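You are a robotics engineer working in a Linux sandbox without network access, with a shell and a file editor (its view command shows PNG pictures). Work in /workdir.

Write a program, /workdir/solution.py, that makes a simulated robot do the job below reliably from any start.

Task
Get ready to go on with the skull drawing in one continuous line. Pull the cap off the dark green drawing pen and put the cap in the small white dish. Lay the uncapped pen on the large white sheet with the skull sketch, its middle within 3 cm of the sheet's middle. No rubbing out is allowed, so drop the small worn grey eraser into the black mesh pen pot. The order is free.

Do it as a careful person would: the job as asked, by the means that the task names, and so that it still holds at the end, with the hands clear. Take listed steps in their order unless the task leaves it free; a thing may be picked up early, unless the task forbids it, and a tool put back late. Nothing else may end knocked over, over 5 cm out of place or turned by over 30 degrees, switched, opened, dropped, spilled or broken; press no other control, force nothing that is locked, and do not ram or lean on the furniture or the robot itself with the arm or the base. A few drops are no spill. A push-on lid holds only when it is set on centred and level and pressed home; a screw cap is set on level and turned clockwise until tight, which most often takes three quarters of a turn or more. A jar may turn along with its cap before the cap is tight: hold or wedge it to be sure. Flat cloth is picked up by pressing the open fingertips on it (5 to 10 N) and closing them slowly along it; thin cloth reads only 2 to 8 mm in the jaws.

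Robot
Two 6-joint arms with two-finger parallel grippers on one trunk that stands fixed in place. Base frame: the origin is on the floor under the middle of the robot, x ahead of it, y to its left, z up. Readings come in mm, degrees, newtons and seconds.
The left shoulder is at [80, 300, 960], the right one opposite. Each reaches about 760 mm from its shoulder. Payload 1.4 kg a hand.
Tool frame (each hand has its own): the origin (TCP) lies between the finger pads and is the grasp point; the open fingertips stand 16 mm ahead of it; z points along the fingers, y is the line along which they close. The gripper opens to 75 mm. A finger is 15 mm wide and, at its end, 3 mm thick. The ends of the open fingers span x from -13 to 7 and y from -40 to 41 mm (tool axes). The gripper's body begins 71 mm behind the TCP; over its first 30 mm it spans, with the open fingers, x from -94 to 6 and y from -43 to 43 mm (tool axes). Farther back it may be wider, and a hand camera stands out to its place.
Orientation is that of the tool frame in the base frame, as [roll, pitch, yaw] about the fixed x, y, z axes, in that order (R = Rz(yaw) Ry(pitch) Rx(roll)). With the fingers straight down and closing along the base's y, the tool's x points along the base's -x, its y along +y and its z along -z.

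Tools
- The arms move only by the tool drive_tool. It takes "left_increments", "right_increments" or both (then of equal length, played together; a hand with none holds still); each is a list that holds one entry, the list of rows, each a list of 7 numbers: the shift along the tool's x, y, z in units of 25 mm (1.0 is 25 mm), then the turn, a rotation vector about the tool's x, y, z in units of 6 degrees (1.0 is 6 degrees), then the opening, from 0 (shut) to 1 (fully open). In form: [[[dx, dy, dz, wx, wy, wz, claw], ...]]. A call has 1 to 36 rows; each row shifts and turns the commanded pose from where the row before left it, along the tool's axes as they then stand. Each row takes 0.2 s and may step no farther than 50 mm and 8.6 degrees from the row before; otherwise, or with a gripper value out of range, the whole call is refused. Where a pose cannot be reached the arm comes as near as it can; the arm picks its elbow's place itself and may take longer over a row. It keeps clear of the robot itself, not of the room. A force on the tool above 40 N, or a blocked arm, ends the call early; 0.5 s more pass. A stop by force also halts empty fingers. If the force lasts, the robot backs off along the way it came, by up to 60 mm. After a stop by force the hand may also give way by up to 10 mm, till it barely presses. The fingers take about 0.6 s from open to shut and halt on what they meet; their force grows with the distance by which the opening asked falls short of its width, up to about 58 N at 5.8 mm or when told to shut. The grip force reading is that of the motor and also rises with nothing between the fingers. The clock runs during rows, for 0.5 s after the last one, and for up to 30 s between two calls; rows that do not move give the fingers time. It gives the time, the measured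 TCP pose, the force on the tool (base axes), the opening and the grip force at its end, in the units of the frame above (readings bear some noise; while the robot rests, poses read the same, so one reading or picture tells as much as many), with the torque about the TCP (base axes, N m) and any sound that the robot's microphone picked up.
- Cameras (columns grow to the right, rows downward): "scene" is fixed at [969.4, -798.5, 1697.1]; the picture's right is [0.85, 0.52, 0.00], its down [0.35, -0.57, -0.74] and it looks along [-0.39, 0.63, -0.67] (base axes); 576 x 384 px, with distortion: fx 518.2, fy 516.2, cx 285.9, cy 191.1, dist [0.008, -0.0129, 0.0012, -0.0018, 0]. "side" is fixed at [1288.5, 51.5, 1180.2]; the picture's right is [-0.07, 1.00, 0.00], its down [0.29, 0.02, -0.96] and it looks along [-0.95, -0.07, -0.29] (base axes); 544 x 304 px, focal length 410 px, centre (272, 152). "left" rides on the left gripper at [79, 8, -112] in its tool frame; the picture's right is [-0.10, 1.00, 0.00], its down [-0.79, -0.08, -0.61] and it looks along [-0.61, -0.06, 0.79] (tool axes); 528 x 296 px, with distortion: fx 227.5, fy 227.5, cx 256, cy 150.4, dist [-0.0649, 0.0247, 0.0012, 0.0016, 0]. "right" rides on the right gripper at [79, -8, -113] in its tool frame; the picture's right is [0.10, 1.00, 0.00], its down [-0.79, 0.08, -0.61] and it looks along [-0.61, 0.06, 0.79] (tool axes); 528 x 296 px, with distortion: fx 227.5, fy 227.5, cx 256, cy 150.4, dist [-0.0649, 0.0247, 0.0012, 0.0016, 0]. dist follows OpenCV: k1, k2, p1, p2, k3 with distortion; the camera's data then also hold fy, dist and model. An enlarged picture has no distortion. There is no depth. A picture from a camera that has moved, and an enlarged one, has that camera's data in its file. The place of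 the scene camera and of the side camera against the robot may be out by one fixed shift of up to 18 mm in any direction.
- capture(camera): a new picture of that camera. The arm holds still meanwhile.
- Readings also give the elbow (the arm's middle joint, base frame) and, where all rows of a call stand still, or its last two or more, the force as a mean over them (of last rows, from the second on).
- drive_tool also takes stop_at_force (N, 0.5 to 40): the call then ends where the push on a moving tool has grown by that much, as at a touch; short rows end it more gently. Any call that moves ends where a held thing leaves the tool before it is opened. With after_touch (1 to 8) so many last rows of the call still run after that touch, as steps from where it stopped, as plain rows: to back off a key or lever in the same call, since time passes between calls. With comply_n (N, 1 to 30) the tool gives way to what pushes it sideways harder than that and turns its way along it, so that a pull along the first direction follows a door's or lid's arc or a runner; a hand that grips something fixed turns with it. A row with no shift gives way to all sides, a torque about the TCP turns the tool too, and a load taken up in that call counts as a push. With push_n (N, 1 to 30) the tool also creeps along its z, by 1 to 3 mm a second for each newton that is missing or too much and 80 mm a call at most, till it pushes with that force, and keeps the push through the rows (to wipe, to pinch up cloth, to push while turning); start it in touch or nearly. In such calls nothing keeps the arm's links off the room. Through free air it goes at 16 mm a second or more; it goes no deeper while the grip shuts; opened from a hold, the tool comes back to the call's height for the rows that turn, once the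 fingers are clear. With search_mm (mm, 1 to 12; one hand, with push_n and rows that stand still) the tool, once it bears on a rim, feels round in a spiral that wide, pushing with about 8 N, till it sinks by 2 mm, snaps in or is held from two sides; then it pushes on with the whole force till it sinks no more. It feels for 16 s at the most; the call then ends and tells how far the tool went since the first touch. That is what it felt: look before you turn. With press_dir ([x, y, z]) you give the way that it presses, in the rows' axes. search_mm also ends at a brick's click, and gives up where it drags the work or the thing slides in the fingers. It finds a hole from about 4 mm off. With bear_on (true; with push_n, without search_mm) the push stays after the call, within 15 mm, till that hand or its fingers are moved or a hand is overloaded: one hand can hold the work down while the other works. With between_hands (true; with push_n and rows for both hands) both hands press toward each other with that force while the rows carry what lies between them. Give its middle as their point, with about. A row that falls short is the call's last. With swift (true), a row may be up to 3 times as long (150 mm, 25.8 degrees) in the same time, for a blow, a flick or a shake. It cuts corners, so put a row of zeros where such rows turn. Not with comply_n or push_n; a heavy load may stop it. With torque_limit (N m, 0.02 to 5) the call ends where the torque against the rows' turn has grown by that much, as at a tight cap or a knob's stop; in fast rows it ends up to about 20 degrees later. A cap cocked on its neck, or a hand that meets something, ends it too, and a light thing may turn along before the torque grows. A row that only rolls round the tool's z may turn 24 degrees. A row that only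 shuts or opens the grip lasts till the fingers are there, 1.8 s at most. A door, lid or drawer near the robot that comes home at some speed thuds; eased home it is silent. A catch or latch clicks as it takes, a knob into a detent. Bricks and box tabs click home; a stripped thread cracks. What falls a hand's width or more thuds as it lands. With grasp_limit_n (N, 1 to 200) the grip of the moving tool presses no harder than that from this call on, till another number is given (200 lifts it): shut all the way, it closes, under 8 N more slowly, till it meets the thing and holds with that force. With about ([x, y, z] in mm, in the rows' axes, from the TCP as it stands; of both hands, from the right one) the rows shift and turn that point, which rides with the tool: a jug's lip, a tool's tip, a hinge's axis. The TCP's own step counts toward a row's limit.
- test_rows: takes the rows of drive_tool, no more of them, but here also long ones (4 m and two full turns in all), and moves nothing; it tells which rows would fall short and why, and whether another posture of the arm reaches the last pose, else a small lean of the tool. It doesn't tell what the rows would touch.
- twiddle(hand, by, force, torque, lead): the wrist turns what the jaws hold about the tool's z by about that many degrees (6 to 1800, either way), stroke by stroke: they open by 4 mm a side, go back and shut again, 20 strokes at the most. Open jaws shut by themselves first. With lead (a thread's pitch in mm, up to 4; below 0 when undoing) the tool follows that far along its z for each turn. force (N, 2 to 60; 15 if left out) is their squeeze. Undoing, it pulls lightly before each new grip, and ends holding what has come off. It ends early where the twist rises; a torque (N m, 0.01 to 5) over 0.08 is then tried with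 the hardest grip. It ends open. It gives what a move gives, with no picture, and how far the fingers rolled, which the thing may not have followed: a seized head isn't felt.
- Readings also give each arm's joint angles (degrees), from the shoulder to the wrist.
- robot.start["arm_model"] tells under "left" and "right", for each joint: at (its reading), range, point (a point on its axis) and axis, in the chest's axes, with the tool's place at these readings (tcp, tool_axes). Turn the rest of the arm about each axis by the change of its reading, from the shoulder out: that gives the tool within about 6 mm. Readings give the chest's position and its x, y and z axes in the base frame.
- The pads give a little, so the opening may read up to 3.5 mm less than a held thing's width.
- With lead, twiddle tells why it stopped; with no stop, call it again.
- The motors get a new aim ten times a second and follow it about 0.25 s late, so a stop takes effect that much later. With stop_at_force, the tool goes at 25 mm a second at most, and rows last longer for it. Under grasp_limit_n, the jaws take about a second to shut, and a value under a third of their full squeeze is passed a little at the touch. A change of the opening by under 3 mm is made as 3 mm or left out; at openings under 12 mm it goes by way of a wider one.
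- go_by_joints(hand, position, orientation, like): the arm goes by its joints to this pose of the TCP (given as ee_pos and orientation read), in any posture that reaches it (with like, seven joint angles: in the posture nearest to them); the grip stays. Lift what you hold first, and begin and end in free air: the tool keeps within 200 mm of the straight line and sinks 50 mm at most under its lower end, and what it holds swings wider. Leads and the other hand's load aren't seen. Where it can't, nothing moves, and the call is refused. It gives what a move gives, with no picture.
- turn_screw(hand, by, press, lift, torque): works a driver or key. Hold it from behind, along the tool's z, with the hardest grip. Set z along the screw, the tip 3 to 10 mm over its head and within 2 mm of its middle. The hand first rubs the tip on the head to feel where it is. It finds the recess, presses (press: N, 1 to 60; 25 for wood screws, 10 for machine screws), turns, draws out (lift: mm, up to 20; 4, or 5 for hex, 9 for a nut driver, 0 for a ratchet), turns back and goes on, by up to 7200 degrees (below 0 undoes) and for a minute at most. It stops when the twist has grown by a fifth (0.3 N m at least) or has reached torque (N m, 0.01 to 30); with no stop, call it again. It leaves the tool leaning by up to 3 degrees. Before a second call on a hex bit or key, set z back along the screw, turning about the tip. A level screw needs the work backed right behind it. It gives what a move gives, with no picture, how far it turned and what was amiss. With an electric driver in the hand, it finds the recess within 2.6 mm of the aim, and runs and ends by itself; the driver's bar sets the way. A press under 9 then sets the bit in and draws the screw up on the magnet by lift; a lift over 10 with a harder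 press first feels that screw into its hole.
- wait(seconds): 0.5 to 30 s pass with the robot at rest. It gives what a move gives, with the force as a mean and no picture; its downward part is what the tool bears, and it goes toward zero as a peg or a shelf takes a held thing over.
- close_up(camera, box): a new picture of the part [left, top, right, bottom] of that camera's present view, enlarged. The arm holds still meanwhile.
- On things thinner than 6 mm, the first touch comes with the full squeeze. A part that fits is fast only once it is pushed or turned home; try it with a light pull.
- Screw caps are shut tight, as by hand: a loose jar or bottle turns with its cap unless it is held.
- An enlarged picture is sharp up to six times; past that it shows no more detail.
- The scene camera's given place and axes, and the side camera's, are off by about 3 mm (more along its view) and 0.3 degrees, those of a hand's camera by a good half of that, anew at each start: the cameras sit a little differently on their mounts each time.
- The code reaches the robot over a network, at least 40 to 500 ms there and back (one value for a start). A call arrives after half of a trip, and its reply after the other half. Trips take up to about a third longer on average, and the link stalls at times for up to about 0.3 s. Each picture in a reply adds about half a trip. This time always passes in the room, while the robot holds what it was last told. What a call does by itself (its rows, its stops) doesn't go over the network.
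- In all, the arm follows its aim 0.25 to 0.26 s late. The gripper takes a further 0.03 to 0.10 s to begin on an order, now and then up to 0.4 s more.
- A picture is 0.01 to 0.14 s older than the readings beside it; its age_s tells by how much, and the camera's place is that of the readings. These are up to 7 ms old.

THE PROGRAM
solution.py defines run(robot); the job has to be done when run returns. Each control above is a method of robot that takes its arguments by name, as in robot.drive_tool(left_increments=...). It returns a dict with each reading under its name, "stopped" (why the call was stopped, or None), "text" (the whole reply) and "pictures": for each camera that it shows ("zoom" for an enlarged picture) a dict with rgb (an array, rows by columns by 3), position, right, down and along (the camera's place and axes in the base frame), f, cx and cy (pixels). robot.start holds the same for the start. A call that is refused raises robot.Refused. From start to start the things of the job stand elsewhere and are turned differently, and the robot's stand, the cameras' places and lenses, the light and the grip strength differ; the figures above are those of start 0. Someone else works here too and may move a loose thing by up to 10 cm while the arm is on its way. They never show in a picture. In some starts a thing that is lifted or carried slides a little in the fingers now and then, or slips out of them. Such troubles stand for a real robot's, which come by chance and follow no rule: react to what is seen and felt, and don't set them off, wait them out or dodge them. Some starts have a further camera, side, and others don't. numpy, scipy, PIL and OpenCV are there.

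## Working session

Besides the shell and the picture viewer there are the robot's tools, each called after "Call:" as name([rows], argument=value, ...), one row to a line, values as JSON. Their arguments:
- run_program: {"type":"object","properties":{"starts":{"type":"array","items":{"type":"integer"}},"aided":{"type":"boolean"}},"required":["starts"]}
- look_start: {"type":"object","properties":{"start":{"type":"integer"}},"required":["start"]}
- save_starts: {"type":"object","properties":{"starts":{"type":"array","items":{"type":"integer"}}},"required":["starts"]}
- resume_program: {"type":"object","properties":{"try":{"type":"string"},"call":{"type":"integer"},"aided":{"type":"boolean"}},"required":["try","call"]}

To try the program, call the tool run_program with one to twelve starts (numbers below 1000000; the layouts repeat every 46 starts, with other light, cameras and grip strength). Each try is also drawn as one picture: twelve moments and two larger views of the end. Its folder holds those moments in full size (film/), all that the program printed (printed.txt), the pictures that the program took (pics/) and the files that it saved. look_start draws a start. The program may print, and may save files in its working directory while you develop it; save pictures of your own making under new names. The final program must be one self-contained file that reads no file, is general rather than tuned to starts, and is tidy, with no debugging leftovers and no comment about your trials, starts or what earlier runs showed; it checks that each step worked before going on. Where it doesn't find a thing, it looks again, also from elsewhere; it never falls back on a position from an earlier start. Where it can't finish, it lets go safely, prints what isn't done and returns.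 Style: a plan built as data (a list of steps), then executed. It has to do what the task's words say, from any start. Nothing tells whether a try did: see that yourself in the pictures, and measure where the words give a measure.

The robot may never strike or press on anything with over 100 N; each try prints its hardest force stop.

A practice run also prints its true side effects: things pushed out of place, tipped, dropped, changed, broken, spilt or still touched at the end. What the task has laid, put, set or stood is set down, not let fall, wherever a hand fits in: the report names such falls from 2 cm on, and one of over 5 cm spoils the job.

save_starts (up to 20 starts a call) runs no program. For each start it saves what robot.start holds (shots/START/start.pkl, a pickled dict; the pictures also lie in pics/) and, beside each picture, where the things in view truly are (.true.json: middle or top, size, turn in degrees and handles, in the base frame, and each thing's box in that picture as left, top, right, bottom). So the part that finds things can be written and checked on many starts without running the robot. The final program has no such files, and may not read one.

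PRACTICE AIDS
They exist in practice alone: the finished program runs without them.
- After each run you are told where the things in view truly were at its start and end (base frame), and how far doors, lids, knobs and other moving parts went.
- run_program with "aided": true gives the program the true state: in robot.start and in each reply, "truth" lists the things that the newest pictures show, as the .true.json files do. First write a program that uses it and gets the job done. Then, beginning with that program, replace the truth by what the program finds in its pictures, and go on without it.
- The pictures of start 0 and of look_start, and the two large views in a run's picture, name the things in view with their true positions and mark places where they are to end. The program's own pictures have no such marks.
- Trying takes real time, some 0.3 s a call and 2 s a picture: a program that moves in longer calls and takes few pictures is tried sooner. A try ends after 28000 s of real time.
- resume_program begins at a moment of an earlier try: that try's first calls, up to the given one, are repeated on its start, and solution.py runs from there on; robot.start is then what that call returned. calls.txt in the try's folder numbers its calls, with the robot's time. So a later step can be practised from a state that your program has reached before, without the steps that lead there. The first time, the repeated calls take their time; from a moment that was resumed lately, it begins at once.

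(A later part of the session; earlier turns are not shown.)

Call:
run_program(starts=[65,64,92,93,94,95,96,97,98,99,102,108], aided=true)

```text
start 65: the program ran to its end; ended at 158 s after 120 calls; force stops 0; side effects: none; picture: runs/024_start65/film.png
truly, at the start (base frame, mm): drawing pen middle [447.0, 48.0, 756.0], turned 133.0 degrees; mixing dish middle [258.0, 175.0, 765.0], turned -60.0 degrees; drawing sheet middle [674.0, 245.0, 750.0], its own corners [[425.0, 285.0, 750.0], [714.0, -7.0, 758.0], [925.0, 204.0, 754.0], [628.0, 501.0, 754.0]], 100% lying open; worn eraser middle [558.0, -25.0, 754.0], turned 98.0 degrees; pen pot middle [716.0, -182.0, 799.0], turned 163.0 degrees; brown wrapping paper middle [333.0, 550.0, 752.0], its own corners [[169.0, 543.0, 750.0], [365.0, 424.0, 752.0], [510.0, 551.0, 753.0], [252.0, 724.0, 756.0]], 100% lying open; blank sheet middle [477.0, 563.0, 750.0], its own corners [[297.0, 535.0, 750.0], [443.0, 384.0, 753.0], [656.0, 591.0, 757.0], [510.0, 741.0, 750.0]], 100% lying open; buff packing paper middle [354.0, 578.0, 752.0], its own corners [[152.0, 611.0, 756.0], [377.0, 392.0, 760.0], [545.0, 550.0, 761.0], [321.0, 780.0, 756.0]], 100% lying open; pen cap middle [402.0, 9.0, 756.0], turned 133.0 degrees; white pastel pencil middle [675.0, 582.0, 754.0], turned -52.0 degrees
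truly, at the end (base frame, mm): drawing pen middle [669.0, 247.0, 756.0], turned -109.0 degrees; mixing dish middle [258.0, 175.0, 765.0], turned -60.0 degrees; drawing sheet middle [672.0, 248.0, 750.0], its own corners [[424.0, 289.0, 750.0], [712.0, -3.0, 758.0], [923.0, 207.0, 754.0], [627.0, 504.0, 754.0]], 100% lying open; worn eraser middle [712.0, -195.0, 758.0], turned 102.0 degrees; pen pot middle [716.0, -182.0, 799.0], turned 163.0 degrees; brown wrapping paper middle [333.0, 550.0, 752.0], its own corners [[169.0, 543.0, 750.0], [365.0, 424.0, 752.0], [510.0, 551.0, 753.0], [252.0, 724.0, 756.0]], 100% lying open; buff packing paper middle [354.0, 578.0, 752.0], its own corners [[152.0, 611.0, 756.0], [377.0, 392.0, 760.0], [545.0, 550.0, 761.0], [321.0, 780.0, 756.0]], 100% lying open; blank sheet middle [477.0, 563.0, 750.0], its own corners [[297.0, 535.0, 750.0], [443.0, 384.0, 753.0], [656.0, 591.0, 757.0], [510.0, 741.0, 750.0]], 100% lying open; pen cap middle [260.0, 178.0, 763.0], turned -172.0 degrees; white pastel pencil middle [675.0, 582.0, 754.0], turned -52.0 degrees
The job is done.
calls 120 pics 50 cpu 11

start 64: the program ran to its end; ended at 151 s after 126 calls; force stops 0; side effects: none; picture: runs/024_start64/film.png
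truly, at the start (base frame, mm): drawing pen middle [411.0, 12.0, 756.0], turned 133.0 degrees; mixing dish middle [280.0, 243.0, 765.0], turned -37.0 degrees; drawing sheet middle [639.0, 209.0, 750.0], its own corners [[390.0, 250.0, 750.0], [679.0, -42.0, 758.0], [890.0, 169.0, 754.0], [593.0, 465.0, 754.0]], 100% lying open; worn eraser middle [503.0, 2.0, 754.0], turned 115.0 degrees; pen pot middle [672.0, -188.0, 799.0], turned -1.0 degrees; blank sheet middle [441.0, 527.0, 750.0], its own corners [[262.0, 500.0, 750.0], [407.0, 349.0, 753.0], [620.0, 555.0, 757.0], [475.0, 706.0, 750.0]], 100% lying open; brown wrapping paper middle [297.0, 514.0, 752.0], its own corners [[133.0, 507.0, 750.0], [330.0, 389.0, 752.0], [475.0, 516.0, 753.0], [217.0, 689.0, 756.0]], 100% lying open; buff packing paper middle [318.0, 542.0, 752.0], its own corners [[117.0, 575.0, 756.0], [341.0, 357.0, 760.0], [509.0, 515.0, 761.0], [286.0, 745.0, 756.0]], 100% lying open; pen cap middle [367.0, -27.0, 756.0], turned 133.0 degrees; white pastel pencil middle [640.0, 547.0, 754.0], turned -52.0 degrees; model skull middle [782.0, 496.0, 826.0], turned -5.0 degrees
truly, at the end (base frame, mm): drawing pen middle [634.0, 209.0, 756.0], turned -140.0 degrees; mixing dish middle [280.0, 243.0, 765.0], turned -37.0 degrees; drawing sheet middle [635.0, 209.0, 750.0], its own corners [[385.0, 247.0, 750.0], [677.0, -42.0, 758.0], [886.0, 170.0, 754.0], [586.0, 464.0, 754.0]], 100% lying open; worn eraser middle [655.0, -194.0, 758.0], turned 152.0 degrees; pen pot middle [672.0, -188.0, 799.0], turned -1.0 degrees; brown wrapping paper middle [297.0, 514.0, 752.0], its own corners [[133.0, 507.0, 750.0], [330.0, 389.0, 752.0], [475.0, 516.0, 753.0], [217.0, 689.0, 756.0]], 100%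 lying open; buff packing paper middle [318.0, 542.0, 752.0], its own corners [[117.0, 575.0, 756.0], [341.0, 357.0, 760.0], [509.0, 515.0, 761.0], [286.0, 745.0, 756.0]], 100% lying open; blank sheet middle [441.0, 527.0, 750.0], its own corners [[262.0, 500.0, 750.0], [407.0, 349.0, 753.0], [620.0, 555.0, 757.0], [475.0, 706.0, 750.0]], 100% lying open; pen cap middle [284.0, 246.0, 763.0], turned 180.0 degrees; white pastel pencil middle [640.0, 547.0, 754.0], turned -52.0 degrees; turntable plate middle [594.0, 764.0, 788.0], turned to -0.0 degrees (shut 0.0, open 360.0); model turntable middle [594.0, 764.0, 765.0], turned -45.0 degrees
truly, parts that move: turntable plate turns from 0 (shut) to 360 (open) degrees: -0 at the start, -0 to -0 on the way, -0 at the end
The job is done.
calls 126 pics 54 cpu 12

start 92: the program ran to its end; ended at 119 s after 115 calls; force stops 0; side effects: none; picture: runs/024_start92/film.png
truly, at the start (base frame, mm): drawing pen middle [411.0, 12.0, 756.0], turned 133.0 degrees; mixing dish middle [247.0, 267.0, 765.0], turned -172.0 degrees; drawing sheet middle [639.0, 209.0, 750.0], its own corners [[390.0, 250.0, 750.0], [679.0, -42.0, 758.0], [890.0, 169.0, 754.0], [593.0, 465.0, 754.0]], 100% lying open; worn eraser middle [601.0, -166.0, 754.0], turned -173.0 degrees; pen pot middle [707.0, -190.0, 799.0], turned -112.0 degrees; blank sheet middle [441.0, 527.0, 750.0], its own corners [[262.0, 500.0, 750.0], [407.0, 349.0, 753.0], [620.0, 555.0, 757.0], [475.0, 706.0, 750.0]], 100% lying open; brown wrapping paper middle [297.0, 514.0, 752.0], its own corners [[133.0, 507.0, 750.0], [330.0, 389.0, 752.0], [475.0, 516.0, 753.0], [217.0, 689.0, 756.0]], 100% lying open; buff packing paper middle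 [318.0, 542.0, 752.0], its own corners [[117.0, 575.0, 756.0], [341.0, 357.0, 760.0], [509.0, 515.0, 761.0], [286.0, 745.0, 756.0]], 100% lying open; pen cap middle [367.0, -27.0, 756.0], turned 133.0 degrees; white pastel pencil middle [640.0, 547.0, 754.0], turned -52.0 degrees; model skull middle [782.0, 496.0, 826.0], turned -5.0 degrees
truly, at the end (base frame, mm): drawing pen middle [635.0, 214.0, 756.0], turned -137.0 degrees; mixing dish middle [247.0, 266.0, 765.0], turned -173.0 degrees; drawing sheet middle [640.0, 212.0, 750.0], its own corners [[391.0, 253.0, 750.0], [680.0, -40.0, 758.0], [891.0, 171.0, 754.0], [595.0, 468.0, 754.0]], 100% lying open; worn eraser middle [712.0, -190.0, 758.0], turned 155.0 degrees; pen pot middle [707.0, -189.0, 799.0], turned -112.0 degrees; brown wrapping paper middle [297.0, 514.0, 752.0], its own corners [[133.0, 507.0, 750.0], [330.0, 389.0, 752.0], [475.0, 516.0, 753.0], [217.0, 689.0, 756.0]], 100% lying open; buff packing paper middle [318.0, 542.0, 752.0], its own corners [[117.0, 575.0, 756.0], [341.0, 357.0, 760.0], [509.0, 515.0, 761.0], [286.0, 745.0, 756.0]], 100% lying open; blank sheet middle [441.0, 527.0, 750.0], its own corners [[262.0, 500.0, 750.0], [407.0, 349.0, 753.0], [620.0, 555.0, 757.0], [475.0, 706.0, 750.0]], 100% lying open; pen cap middle [253.0, 268.0, 763.0], turned 178.0 degrees; white pastel pencil middle [640.0, 547.0, 754.0], turned -52.0 degrees; turntable plate middle [594.0, 764.0, 788.0], turned to -0.0 degrees (shut 0.0, open 360.0); model turntable middle [594.0, 764.0, 765.0], turned -45.0 degrees
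truly, parts that move: turntable plate turns from 0 (shut) to 360 (open) degrees: -0 at the start, -0 to -0 on the way, -0 at the end
The job is done.
calls 115 pics 51 cpu 11

start 93: the program ran to its end; ended at 146 s after 139 calls; force stops 0; side effects: none; picture: runs/024_start93/film.png
truly, at the start (base frame, mm): drawing pen middle [411.0, 12.0, 756.0], turned 133.0 degrees; mixing dish middle [219.0, 141.0, 765.0], turned 150.0 degrees; drawing sheet middle [639.0, 209.0, 750.0], its own corners [[390.0, 250.0, 750.0], [679.0, -42.0, 758.0], [890.0, 169.0, 754.0], [593.0, 465.0, 754.0]], 100% lying open; worn eraser middle [508.0, -81.0, 754.0], turned 14.0 degrees; pen pot middle [600.0, -188.0, 799.0], turned -178.0 degrees; blank sheet middle [441.0, 527.0, 750.0], its own corners [[262.0, 500.0, 750.0], [407.0, 349.0, 753.0], [620.0, 555.0, 757.0], [475.0, 706.0, 750.0]], 100% lying open; brown wrapping paper middle [297.0, 514.0, 752.0], its own corners [[133.0, 507.0, 750.0], [330.0, 389.0, 752.0], [475.0, 516.0, 753.0], [217.0, 689.0, 756.0]], 100% lying open; buff packing paper middle [318.0, 542.0, 752.0], its own corners [[117.0, 575.0, 756.0], [341.0, 357.0, 760.0], [509.0, 515.0, 761.0], [286.0, 745.0, 756.0]], 100% lying open; pen cap middle [367.0, -27.0, 756.0], turned 133.0 degrees; white pastel pencil middle [640.0, 547.0, 754.0], turned -52.0 degrees; model skull middle [782.0, 496.0, 826.0], turned -5.0 degrees
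truly, at the end (base frame, mm): drawing pen middle [640.0, 204.0, 756.0], turned 51.0 degrees; mixing dish middle [219.0, 142.0, 765.0], turned 149.0 degrees; drawing sheet middle [638.0, 209.0, 750.0], its own corners [[389.0, 248.0, 750.0], [679.0, -43.0, 758.0], [890.0, 169.0, 754.0], [591.0, 464.0, 754.0]], 100% lying open; worn eraser middle [604.0, -187.0, 758.0], turned -29.0 degrees; pen pot middle [600.0, -188.0, 799.0], turned -178.0 degrees; brown wrapping paper middle [297.0, 514.0, 752.0], its own corners [[133.0, 507.0, 750.0], [330.0, 389.0, 752.0], [475.0, 516.0, 753.0], [217.0, 689.0, 756.0]], 100% lying open; buff packing paper middle [318.0, 542.0, 752.0], its own corners [[117.0, 575.0, 756.0], [341.0, 357.0, 760.0], [509.0, 515.0, 761.0], [286.0, 745.0, 756.0]], 100% lying open; blank sheet middle [441.0, 527.0, 750.0], its own corners [[262.0, 500.0, 750.0], [407.0, 349.0, 753.0], [620.0, 555.0, 757.0], [475.0, 706.0, 750.0]], 100% lying open; pen cap middle [224.0, 146.0, 763.0], turned 20.0 degrees; white pastel pencil middle [640.0, 547.0, 754.0], turned -52.0 degrees; turntable plate middle [594.0, 764.0, 788.0], turned to -0.0 degrees (shut 0.0, open 360.0)
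truly, parts that move: turntable plate turns from 0 (shut) to 360 (open) degrees: -0 at the start, -0 to -0 on the way, -0 at the end
!! call 60 set_aside it slipped out of the fingers
The job is done.
calls 139 pics 57 cpu 13

start 94: the program ran to its end; ended at 129 s after 118 calls; force stops 0; side effects: none; picture: runs/024_start94/film.png
truly, at the start (base frame, mm): drawing pen middle [447.0, 48.0, 756.0], turned 133.0 degrees; mixing dish middle [250.0, 248.0, 765.0], turned -131.0 degrees; drawing sheet middle [674.0, 245.0, 750.0], its own corners [[425.0, 285.0, 750.0], [714.0, -7.0, 758.0], [925.0, 204.0, 754.0], [628.0, 501.0, 754.0]], 100% lying open; worn eraser middle [416.0, -84.0, 754.0], turned -88.0 degrees; pen pot middle [688.0, -128.0, 799.0], turned -85.0 degrees; brown wrapping paper middle [333.0, 550.0, 752.0], its own corners [[169.0, 543.0, 750.0], [365.0, 424.0, 752.0], [510.0, 551.0, 753.0], [252.0, 724.0, 756.0]], 100% lying open; blank sheet middle [477.0, 563.0, 750.0], its own corners [[297.0, 535.0, 750.0], [443.0, 384.0, 753.0], [656.0, 591.0, 757.0], [510.0, 741.0, 750.0]], 100% lying open; buff packing paper middle [354.0, 578.0, 752.0], its own corners [[152.0, 611.0, 756.0], [377.0, 392.0, 760.0], [545.0, 550.0, 761.0], [321.0, 780.0, 756.0]], 100% lying open; pen cap middle [402.0, 9.0, 756.0], turned 133.0 degrees; white pastel pencil middle [675.0, 582.0, 754.0], turned -52.0 degrees
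truly, at the end (base frame, mm): drawing pen middle [664.0, 246.0, 756.0], turned -109.0 degrees; mixing dish middle [250.0, 248.0, 765.0], turned -131.0 degrees; drawing sheet middle [674.0, 250.0, 750.0], its own corners [[425.0, 290.0, 750.0], [714.0, -2.0, 758.0], [925.0, 209.0, 754.0], [628.0, 506.0, 754.0]], 100% lying open; worn eraser middle [699.0, -140.0, 765.0], turned -162.0 degrees; pen pot middle [688.0, -128.0, 799.0], turned -85.0 degrees; brown wrapping paper middle [333.0, 550.0, 752.0], its own corners [[169.0, 543.0, 750.0], [365.0, 424.0, 752.0], [510.0, 551.0, 753.0], [252.0, 724.0, 756.0]], 100% lying open; buff packing paper middle [354.0, 578.0, 752.0], its own corners [[152.0, 611.0, 756.0], [377.0, 392.0, 760.0], [545.0, 550.0, 761.0], [321.0, 780.0, 756.0]], 100% lying open; blank sheet middle [477.0, 563.0, 750.0], its own corners [[297.0, 535.0, 750.0], [443.0, 384.0, 753.0], [656.0, 591.0, 757.0], [510.0, 741.0, 750.0]], 100% lying open; pen cap middle [254.0, 253.0, 763.0], turned -179.0 degrees; white pastel pencil middle [675.0, 582.0, 754.0], turned -52.0 degrees
The job is done.
calls 118 pics 50 cpu 12

start 95: the program ran to its end; ended at 214 s after 169 calls; force stops 0; side effects: none; picture: runs/024_start95/film.png
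truly, at the start (base frame, mm): drawing pen middle [376.0, 48.0, 756.0], turned 133.0 degrees; mixing dish middle [249.0, 139.0, 765.0], turned -82.0 degrees; drawing sheet middle [603.0, 245.0, 750.0], its own corners [[354.0, 285.0, 750.0], [643.0, -7.0, 758.0], [854.0, 204.0, 754.0], [557.0, 501.0, 754.0]], 100% lying open; worn eraser middle [545.0, -215.0, 754.0], turned -117.0 degrees; pen pot middle [510.0, -78.0, 799.0], turned -175.0 degrees; blank sheet middle [406.0, 563.0, 750.0], its own corners [[226.0, 535.0, 750.0], [372.0, 384.0, 753.0], [585.0, 591.0, 757.0], [440.0, 741.0, 750.0]], 100% lying open; brown wrapping paper middle [262.0, 550.0, 752.0], its own corners [[98.0, 543.0, 750.0], [294.0, 424.0, 752.0], [439.0, 551.0, 753.0], [181.0, 724.0, 756.0]], 100% lying open; pen cap middle [332.0, 9.0, 756.0], turned 133.0 degrees; buff packing paper middle [283.0, 578.0, 752.0], its own corners [[81.0, 611.0, 756.0], [306.0, 392.0, 760.0], [474.0, 550.0, 761.0], [251.0, 780.0, 756.0]], 100% lying open; white pastel pencil middle [605.0, 582.0, 754.0], turned -52.0 degrees; ink bottle cap middle [809.0, 341.0, 803.0], turned -25.0 degrees; ink bottle middle [809.0, 341.0, 778.0], turned -25.0 degrees; model skull middle [747.0, 531.0, 826.0], turned -5.0 degrees
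truly, at the end (base frame, mm): drawing pen middle [602.0, 244.0, 756.0], turned -145.0 degrees; mixing dish middle [249.0, 139.0, 765.0], turned -82.0 degrees; drawing sheet middle [608.0, 247.0, 750.0], its own corners [[360.0, 291.0, 750.0], [645.0, -4.0, 758.0], [859.0, 204.0, 754.0], [565.0, 504.0, 754.0]], 100% lying open; worn eraser middle [510.0, -78.0, 758.0], turned -95.0 degrees; pen pot middle [510.0, -78.0, 799.0], turned -175.0 degrees; brown wrapping paper middle [262.0, 550.0, 752.0], its own corners [[98.0, 543.0, 750.0], [294.0, 424.0, 752.0], [439.0, 551.0, 753.0], [181.0, 724.0, 756.0]], 100% lying open; buff packing paper middle [283.0, 578.0, 752.0], its own corners [[81.0, 611.0, 756.0], [306.0, 392.0, 760.0], [474.0, 550.0, 761.0], [251.0, 780.0, 756.0]], 100% lying open; blank sheet middle [406.0, 563.0, 750.0], its own corners [[226.0, 535.0, 750.0], [372.0, 384.0, 753.0], [585.0, 591.0, 757.0], [440.0, 741.0, 750.0]], 100% lying open; pen cap middle [248.0, 140.0, 763.0], turned -169.0 degrees
truly, parts that move: turntable plate turns from 0 (shut) to 360 (open) degrees: -0 at the start, -0 to -0 on the way, -0 at the end
!! call 78 pull_apart it slipped out of the fingers
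The job is done.
calls 169 pics 66 cpu 16

start 96: the program ran to its end; ended at 135 s after 122 calls; force stops 0; side effects: none; picture: runs/024_start96/film.png
truly, at the start (base frame, mm): drawing pen middle [411.0, 12.0, 756.0], turned 133.0 degrees; mixing dish middle [301.0, 132.0, 765.0], turned -87.0 degrees; drawing sheet middle [639.0, 209.0, 750.0], its own corners [[390.0, 250.0, 750.0], [679.0, -42.0, 758.0], [890.0, 169.0, 754.0], [593.0, 465.0, 754.0]], 100% lying open; worn eraser middle [473.0, -228.0, 754.0], turned -149.0 degrees; pen pot middle [512.0, -99.0, 799.0], turned 143.0 degrees; blank sheet middle [441.0, 527.0, 750.0], its own corners [[262.0, 500.0, 750.0], [407.0, 349.0, 753.0], [620.0, 555.0, 757.0], [475.0, 706.0, 750.0]], 100% lying open; brown wrapping paper middle [297.0, 514.0, 752.0], its own corners [[133.0, 507.0, 750.0], [330.0, 389.0, 752.0], [475.0, 516.0, 753.0], [217.0, 689.0, 756.0]], 100% lying open; buff packing paper middle [318.0, 542.0, 752.0], its own corners [[117.0, 575.0, 756.0], [341.0, 357.0, 760.0], [509.0, 515.0, 761.0], [286.0, 745.0, 756.0]], 100% lying open; pen cap middle [367.0, -27.0, 756.0], turned 133.0 degrees; white pastel pencil middle [640.0, 547.0, 754.0], turned -52.0 degrees; model skull middle [782.0, 496.0, 826.0], turned -5.0 degrees
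truly, at the end (base frame, mm): drawing pen middle [632.0, 214.0, 756.0], turned -136.0 degrees; mixing dish middle [301.0, 133.0, 765.0], turned -87.0 degrees; drawing sheet middle [642.0, 211.0, 750.0], its own corners [[394.0, 254.0, 750.0], [679.0, -40.0, 758.0], [893.0, 168.0, 754.0], [599.0, 468.0, 754.0]], 100% lying open; worn eraser middle [509.0, -96.0, 758.0], turned -143.0 degrees; pen pot middle [512.0, -99.0, 799.0], turned 143.0 degrees; brown wrapping paper middle [297.0, 514.0, 752.0], its own corners [[133.0, 507.0, 750.0], [330.0, 389.0, 752.0], [475.0, 516.0, 753.0], [217.0, 689.0, 756.0]], 100% lying open; buff packing paper middle [318.0, 542.0, 752.0], its own corners [[117.0, 575.0, 756.0], [341.0, 357.0, 760.0], [509.0, 515.0, 761.0], [286.0, 745.0, 756.0]], 100% lying open; blank sheet middle [441.0, 527.0, 750.0], its own corners [[262.0, 500.0, 750.0], [407.0, 349.0, 753.0], [620.0, 555.0, 757.0], [475.0, 706.0, 750.0]], 100% lying open; pen cap middle [304.0, 138.0, 763.0], turned -178.0 degrees; white pastel pencil middle [640.0, 547.0, 754.0], turned -52.0 degrees; turntable plate middle [594.0, 764.0, 788.0], turned to -0.0 degrees (shut 0.0, open 360.0); model turntable middle [594.0, 764.0, 765.0], turned -45.0 degrees
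truly, parts that move: turntable plate turns from 0 (shut) to 360 (open) degrees: -0 at the start, -0 to -0 on the way, -0 at the end
The job is done.
calls 122 pics 50 cpu 12

start 97: the program ran to its end; ended at 187 s after 166 calls; force stops 0; side effects: none; picture: runs/024_start97/film.png
truly, at the start (base frame, mm): drawing pen middle [411.0, 12.0, 756.0], turned 133.0 degrees; mixing dish middle [327.0, 144.0, 765.0], turned -149.0 degrees; drawing sheet middle [639.0, 209.0, 750.0], its own corners [[390.0, 250.0, 750.0], [679.0, -42.0, 758.0], [890.0, 169.0, 754.0], [593.0, 465.0, 754.0]], 100% lying open; worn eraser middle [474.0, -40.0, 754.0], turned 167.0 degrees; pen pot middle [657.0, -170.0, 799.0], turned -3.0 degrees; blank sheet middle [441.0, 527.0, 750.0], its own corners [[262.0, 500.0, 750.0], [407.0, 349.0, 753.0], [620.0, 555.0, 757.0], [475.0, 706.0, 750.0]], 100% lying open; brown wrapping paper middle [297.0, 514.0, 752.0], its own corners [[133.0, 507.0, 750.0], [330.0, 389.0, 752.0], [475.0, 516.0, 753.0], [217.0, 689.0, 756.0]], 100% lying open; buff packing paper middle [318.0, 542.0, 752.0], its own corners [[117.0, 575.0, 756.0], [341.0, 357.0, 760.0], [509.0, 515.0, 761.0], [286.0, 745.0, 756.0]], 100% lying open; pen cap middle [367.0, -27.0, 756.0], turned 133.0 degrees; white pastel pencil middle [640.0, 547.0, 754.0], turned -52.0 degrees; model skull middle [782.0, 496.0, 826.0], turned -5.0 degrees
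truly, at the end (base frame, mm): drawing pen middle [631.0, 207.0, 756.0], turned -130.0 degrees; mixing dish middle [327.0, 144.0, 765.0], turned -149.0 degrees; drawing sheet middle [636.0, 209.0, 750.0], its own corners [[387.0, 248.0, 750.0], [678.0, -42.0, 758.0], [888.0, 170.0, 754.0], [589.0, 464.0, 754.0]], 100% lying open; worn eraser middle [676.0, -175.0, 763.0], turned -18.0 degrees; pen pot middle [657.0, -170.0, 799.0], turned -2.0 degrees; brown wrapping paper middle [297.0, 514.0, 752.0], its own corners [[133.0, 507.0, 750.0], [330.0, 389.0, 752.0], [475.0, 516.0, 753.0], [217.0, 689.0, 756.0]], 100% lying open; buff packing paper middle [318.0, 542.0, 752.0], its own corners [[117.0, 575.0, 756.0], [341.0, 357.0, 760.0], [509.0, 515.0, 761.0], [286.0, 745.0, 756.0]], 100% lying open; blank sheet middle [441.0, 527.0, 750.0], its own corners [[262.0, 500.0, 750.0], [407.0, 349.0, 753.0], [620.0, 555.0, 757.0], [475.0, 706.0, 750.0]], 100% lying open; pen cap middle [328.0, 149.0, 763.0], turned 179.0 degrees; white pastel pencil middle [640.0, 547.0, 754.0], turned -52.0 degrees; turntable plate middle [594.0, 764.0, 788.0], turned to -0.0 degrees (shut 0.0, open 360.0)
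truly, parts that move: turntable plate turns from 0 (shut) to 360 (open) degrees: -0 at the start, -0 to -0 on the way, -0 at the end
!! call 20 take the eraser is no longer where it was
!! call 68 pull the cap off the pen it slipped out of the fingers
!! call 86 set_aside it slipped out of the fingers
The job is done.
calls 166 pics 69 cpu 16

start 98: the program ran to its end; ended at 130 s after 122 calls; force stops 0; side effects: none; picture: runs/024_start98/film.png
truly, at the start (base frame, mm): drawing pen middle [411.0, 12.0, 756.0], turned 133.0 degrees; mixing dish middle [402.0, 99.0, 765.0], turned -60.0 degrees; drawing sheet middle [639.0, 209.0, 750.0], its own corners [[390.0, 250.0, 750.0], [679.0, -42.0, 758.0], [890.0, 169.0, 754.0], [593.0, 465.0, 754.0]], 100% lying open; worn eraser middle [360.0, -128.0, 754.0], turned -109.0 degrees; pen pot middle [630.0, -170.0, 799.0], turned 24.0 degrees; blank sheet middle [441.0, 527.0, 750.0], its own corners [[262.0, 500.0, 750.0], [407.0, 349.0, 753.0], [620.0, 555.0, 757.0], [475.0, 706.0, 750.0]], 100% lying open; brown wrapping paper middle [297.0, 514.0, 752.0], its own corners [[133.0, 507.0, 750.0], [330.0, 389.0, 752.0], [475.0, 516.0, 753.0], [217.0, 689.0, 756.0]], 100% lying open; buff packing paper middle [318.0, 542.0, 752.0], its own corners [[117.0, 575.0, 756.0], [341.0, 357.0, 760.0], [509.0, 515.0, 761.0], [286.0, 745.0, 756.0]], 100% lying open; pen cap middle [367.0, -27.0, 756.0], turned 133.0 degrees; white pastel pencil middle [640.0, 547.0, 754.0], turned -52.0 degrees; model skull middle [782.0, 496.0, 826.0], turned -5.0 degrees
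truly, at the end (base frame, mm): drawing pen middle [632.0, 207.0, 756.0], turned -129.0 degrees; mixing dish middle [402.0, 101.0, 765.0], turned -60.0 degrees; drawing sheet middle [635.0, 207.0, 750.0], its own corners [[386.0, 246.0, 750.0], [677.0, -44.0, 758.0], [887.0, 168.0, 754.0], [588.0, 463.0, 754.0]], 100% lying open; worn eraser middle [643.0, -182.0, 758.0], turned -88.0 degrees; pen pot middle [630.0, -170.0, 799.0], turned 24.0 degrees; brown wrapping paper middle [297.0, 514.0, 752.0], its own corners [[133.0, 507.0, 750.0], [330.0, 389.0, 752.0], [475.0, 516.0, 753.0], [217.0, 689.0, 756.0]], 100% lying open; buff packing paper middle [318.0, 542.0, 752.0], its own corners [[117.0, 575.0, 756.0], [341.0, 357.0, 760.0], [509.0, 515.0, 761.0], [286.0, 745.0, 756.0]], 100% lying open; blank sheet middle [441.0, 527.0, 750.0], its own corners [[262.0, 500.0, 750.0], [407.0, 349.0, 753.0], [620.0, 555.0, 757.0], [475.0, 706.0, 750.0]], 100% lying open; white pastel pencil middle [640.0, 547.0, 754.0], turned -52.0 degrees; pen cap middle [398.0, 103.0, 763.0], turned 3.0 degrees; turntable plate middle [594.0, 764.0, 788.0], turned to -0.0 degrees (shut 0.0, open 360.0); model turntable middle [594.0, 764.0, 765.0], turned -45.0 degrees
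truly, parts that move: turntable plate turns from 0 (shut) to 360 (open) degrees: -0 at the start, -0 to -0 on the way, -0 at the end
The job is done.
calls 122 pics 55 cpu 13

start 99: the program ran to its end; ended at 123 s after 116 calls; force stops 0; side effects: none; picture: runs/024_start99/film.png
truly, at the start (base frame, mm): drawing pen middle [376.0, 48.0, 756.0], turned 133.0 degrees; mixing dish middle [346.0, 197.0, 765.0], turned 176.0 degrees; drawing sheet middle [603.0, 245.0, 750.0], its own corners [[354.0, 285.0, 750.0], [643.0, -7.0, 758.0], [854.0, 204.0, 754.0], [557.0, 501.0, 754.0]], 100% lying open; worn eraser middle [530.0, -234.0, 754.0], turned 131.0 degrees; pen pot middle [596.0, -107.0, 799.0], turned 158.0 degrees; blank sheet middle [406.0, 563.0, 750.0], its own corners [[226.0, 535.0, 750.0], [372.0, 384.0, 753.0], [585.0, 591.0, 757.0], [440.0, 741.0, 750.0]], 100% lying open; brown wrapping paper middle [262.0, 550.0, 752.0], its own corners [[98.0, 543.0, 750.0], [294.0, 424.0, 752.0], [439.0, 551.0, 753.0], [181.0, 724.0, 756.0]], 100% lying open; pen cap middle [332.0, 9.0, 756.0], turned 133.0 degrees; buff packing paper middle [283.0, 578.0, 752.0], its own corners [[81.0, 611.0, 756.0], [306.0, 392.0, 760.0], [474.0, 550.0, 761.0], [251.0, 780.0, 756.0]], 100% lying open; white pastel pencil middle [605.0, 582.0, 754.0], turned -52.0 degrees; ink bottle cap middle [809.0, 341.0, 803.0], turned -25.0 degrees; ink bottle middle [809.0, 341.0, 778.0], turned -25.0 degrees; model skull middle [747.0, 531.0, 826.0], turned -5.0 degrees
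truly, at the end (base frame, mm): drawing pen middle [605.0, 237.0, 756.0], turned -153.0 degrees; mixing dish middle [347.0, 197.0, 765.0], turned 176.0 degrees; drawing sheet middle [606.0, 247.0, 750.0], its own corners [[357.0, 287.0, 750.0], [647.0, -4.0, 758.0], [857.0, 207.0, 754.0], [559.0, 503.0, 754.0]], 100% lying open; worn eraser middle [616.0, -117.0, 762.0], turned -91.0 degrees; pen pot middle [596.0, -107.0, 799.0], turned 158.0 degrees; brown wrapping paper middle [262.0, 550.0, 752.0], its own corners [[98.0, 543.0, 750.0], [294.0, 424.0, 752.0], [439.0, 551.0, 753.0], [181.0, 724.0, 756.0]], 100% lying open; buff packing paper middle [283.0, 578.0, 752.0], its own corners [[81.0, 611.0, 756.0], [306.0, 392.0, 760.0], [474.0, 550.0, 761.0], [251.0, 780.0, 756.0]], 100% lying open; blank sheet middle [406.0, 563.0, 750.0], its own corners [[226.0, 535.0, 750.0], [372.0, 384.0, 753.0], [585.0, 591.0, 757.0], [440.0, 741.0, 750.0]], 100% lying open; pen cap middle [347.0, 200.0, 763.0], turned 168.0 degrees; white pastel pencil middle [605.0, 582.0, 754.0], turned -52.0 degrees; turntable plate middle [559.0, 799.0, 788.0], turned to -0.0 degrees (shut 0.0, open 360.0)
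truly, parts that move: turntable plate turns from 0 (shut) to 360 (open) degrees: -0 at the start, -0 to -0 on the way, -0 at the end
The job is done.
calls 116 pics 50 cpu 11

start 102: the program ran to its end; ended at 136 s after 123 calls; force stops 0; side effects: none; picture: runs/024_start102/film.png
truly, at the start (base frame, mm): drawing pen middle [447.0, 48.0, 756.0], turned 133.0 degrees; mixing dish middle [313.0, 197.0, 765.0], turned 63.0 degrees; drawing sheet middle [674.0, 245.0, 750.0], its own corners [[425.0, 285.0, 750.0], [714.0, -7.0, 758.0], [925.0, 204.0, 754.0], [628.0, 501.0, 754.0]], 100% lying open; worn eraser middle [563.0, 43.0, 754.0], turned 177.0 degrees; pen pot middle [610.0, -167.0, 799.0], turned -122.0 degrees; brown wrapping paper middle [333.0, 550.0, 752.0], its own corners [[169.0, 543.0, 750.0], [365.0, 424.0, 752.0], [510.0, 551.0, 753.0], [252.0, 724.0, 756.0]], 100% lying open; blank sheet middle [477.0, 563.0, 750.0], its own corners [[297.0, 535.0, 750.0], [443.0, 384.0, 753.0], [656.0, 591.0, 757.0], [510.0, 741.0, 750.0]], 100% lying open; buff packing paper middle [354.0, 578.0, 752.0], its own corners [[152.0, 611.0, 756.0], [377.0, 392.0, 760.0], [545.0, 550.0, 761.0], [321.0, 780.0, 756.0]], 100% lying open; pen cap middle [402.0, 9.0, 756.0], turned 133.0 degrees; white pastel pencil middle [675.0, 582.0, 754.0], turned -52.0 degrees
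truly, at the end (base frame, mm): drawing pen middle [676.0, 238.0, 756.0], turned -103.0 degrees; mixing dish middle [313.0, 197.0, 765.0], turned 63.0 degrees; drawing sheet middle [670.0, 240.0, 750.0], its own corners [[421.0, 279.0, 750.0], [711.0, -11.0, 758.0], [921.0, 201.0, 754.0], [623.0, 496.0, 754.0]], 100% lying open; worn eraser middle [607.0, -169.0, 758.0], turned 153.0 degrees; pen pot middle [610.0, -167.0, 799.0], turned -121.0 degrees; brown wrapping paper middle [333.0, 550.0, 752.0], its own corners [[169.0, 543.0, 750.0], [365.0, 424.0, 752.0], [510.0, 551.0, 753.0], [252.0, 724.0, 756.0]], 100% lying open; buff packing paper middle [354.0, 578.0, 752.0], its own corners [[152.0, 611.0, 756.0], [377.0, 392.0, 760.0], [545.0, 550.0, 761.0], [321.0, 780.0, 756.0]], 100% lying open; blank sheet middle [477.0, 563.0, 750.0], its own corners [[297.0, 535.0, 750.0], [443.0, 384.0, 753.0], [656.0, 591.0, 757.0], [510.0, 741.0, 750.0]], 100% lying open; pen cap middle [314.0, 198.0, 763.0], turned -171.0 degrees; white pastel pencil middle [675.0, 582.0, 754.0], turned -52.0 degrees
The job is done.
calls 123 pics 50 cpu 11

start 108: the program ran to its end; ended at 367 s after 212 calls; force stops 0; side effects: none; picture: runs/024_start108/film.png
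truly, at the start (base frame, mm): drawing pen middle [411.0, 12.0, 756.0], turned 133.0 degrees; mixing dish middle [247.0, 253.0, 765.0], turned -150.0 degrees; drawing sheet middle [639.0, 209.0, 750.0], its own corners [[390.0, 250.0, 750.0], [679.0, -42.0, 758.0], [890.0, 169.0, 754.0], [593.0, 465.0, 754.0]], 100% lying open; worn eraser middle [553.0, -134.0, 754.0], turned -45.0 degrees; pen pot middle [527.0, -53.0, 799.0], turned 54.0 degrees; blank sheet middle [441.0, 527.0, 750.0], its own corners [[262.0, 500.0, 750.0], [407.0, 349.0, 753.0], [620.0, 555.0, 757.0], [475.0, 706.0, 750.0]], 100% lying open; brown wrapping paper middle [297.0, 514.0, 752.0], its own corners [[133.0, 507.0, 750.0], [330.0, 389.0, 752.0], [475.0, 516.0, 753.0], [217.0, 689.0, 756.0]], 100% lying open; buff packing paper middle [318.0, 542.0, 752.0], its own corners [[117.0, 575.0, 756.0], [341.0, 357.0, 760.0], [509.0, 515.0, 761.0], [286.0, 745.0, 756.0]], 100% lying open; pen cap middle [367.0, -27.0, 756.0], turned 133.0 degrees; white pastel pencil middle [640.0, 547.0, 754.0], turned -52.0 degrees; model skull middle [782.0, 496.0, 826.0], turned -5.0 degrees
truly, at the end (base frame, mm): drawing pen middle [635.0, 207.0, 756.0], turned -133.0 degrees; mixing dish middle [248.0, 253.0, 765.0], turned -151.0 degrees; drawing sheet middle [638.0, 209.0, 750.0], its own corners [[389.0, 248.0, 750.0], [680.0, -42.0, 758.0], [889.0, 171.0, 754.0], [589.0, 465.0, 754.0]], 100% lying open; worn eraser middle [521.0, -12.0, 758.0], turned -38.0 degrees; pen pot middle [526.0, -14.0, 799.0], turned 62.0 degrees; brown wrapping paper middle [297.0, 514.0, 752.0], its own corners [[133.0, 507.0, 750.0], [330.0, 389.0, 752.0], [475.0, 516.0, 753.0], [217.0, 689.0, 756.0]], 100%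 lying open; buff packing paper middle [318.0, 542.0, 752.0], its own corners [[117.0, 575.0, 756.0], [341.0, 357.0, 760.0], [509.0, 515.0, 761.0], [286.0, 745.0, 756.0]], 100% lying open; blank sheet middle [441.0, 527.0, 750.0], its own corners [[262.0, 500.0, 750.0], [407.0, 349.0, 753.0], [620.0, 555.0, 757.0], [475.0, 706.0, 750.0]], 100% lying open; pen cap middle [251.0, 256.0, 763.0], turned 178.0 degrees; white pastel pencil middle [640.0, 547.0, 754.0], turned -52.0 degrees; turntable plate middle [594.0, 764.0, 788.0], turned to -0.0 degrees (shut 0.0, open 360.0)
truly, parts that move: turntable plate turns from 0 (shut) to 360 (open) degrees: -0 at the start, -0 to -0 on the way, -0 at the end
!! call 37 take the jaws read 0 mm, which is not the eraser
!! call 55 take the jaws read 0 mm, which is not the eraser
!! call 75 take the jaws read 0 mm, which is not the eraser
The job is done.
calls 212 pics 82 cpu 20
```

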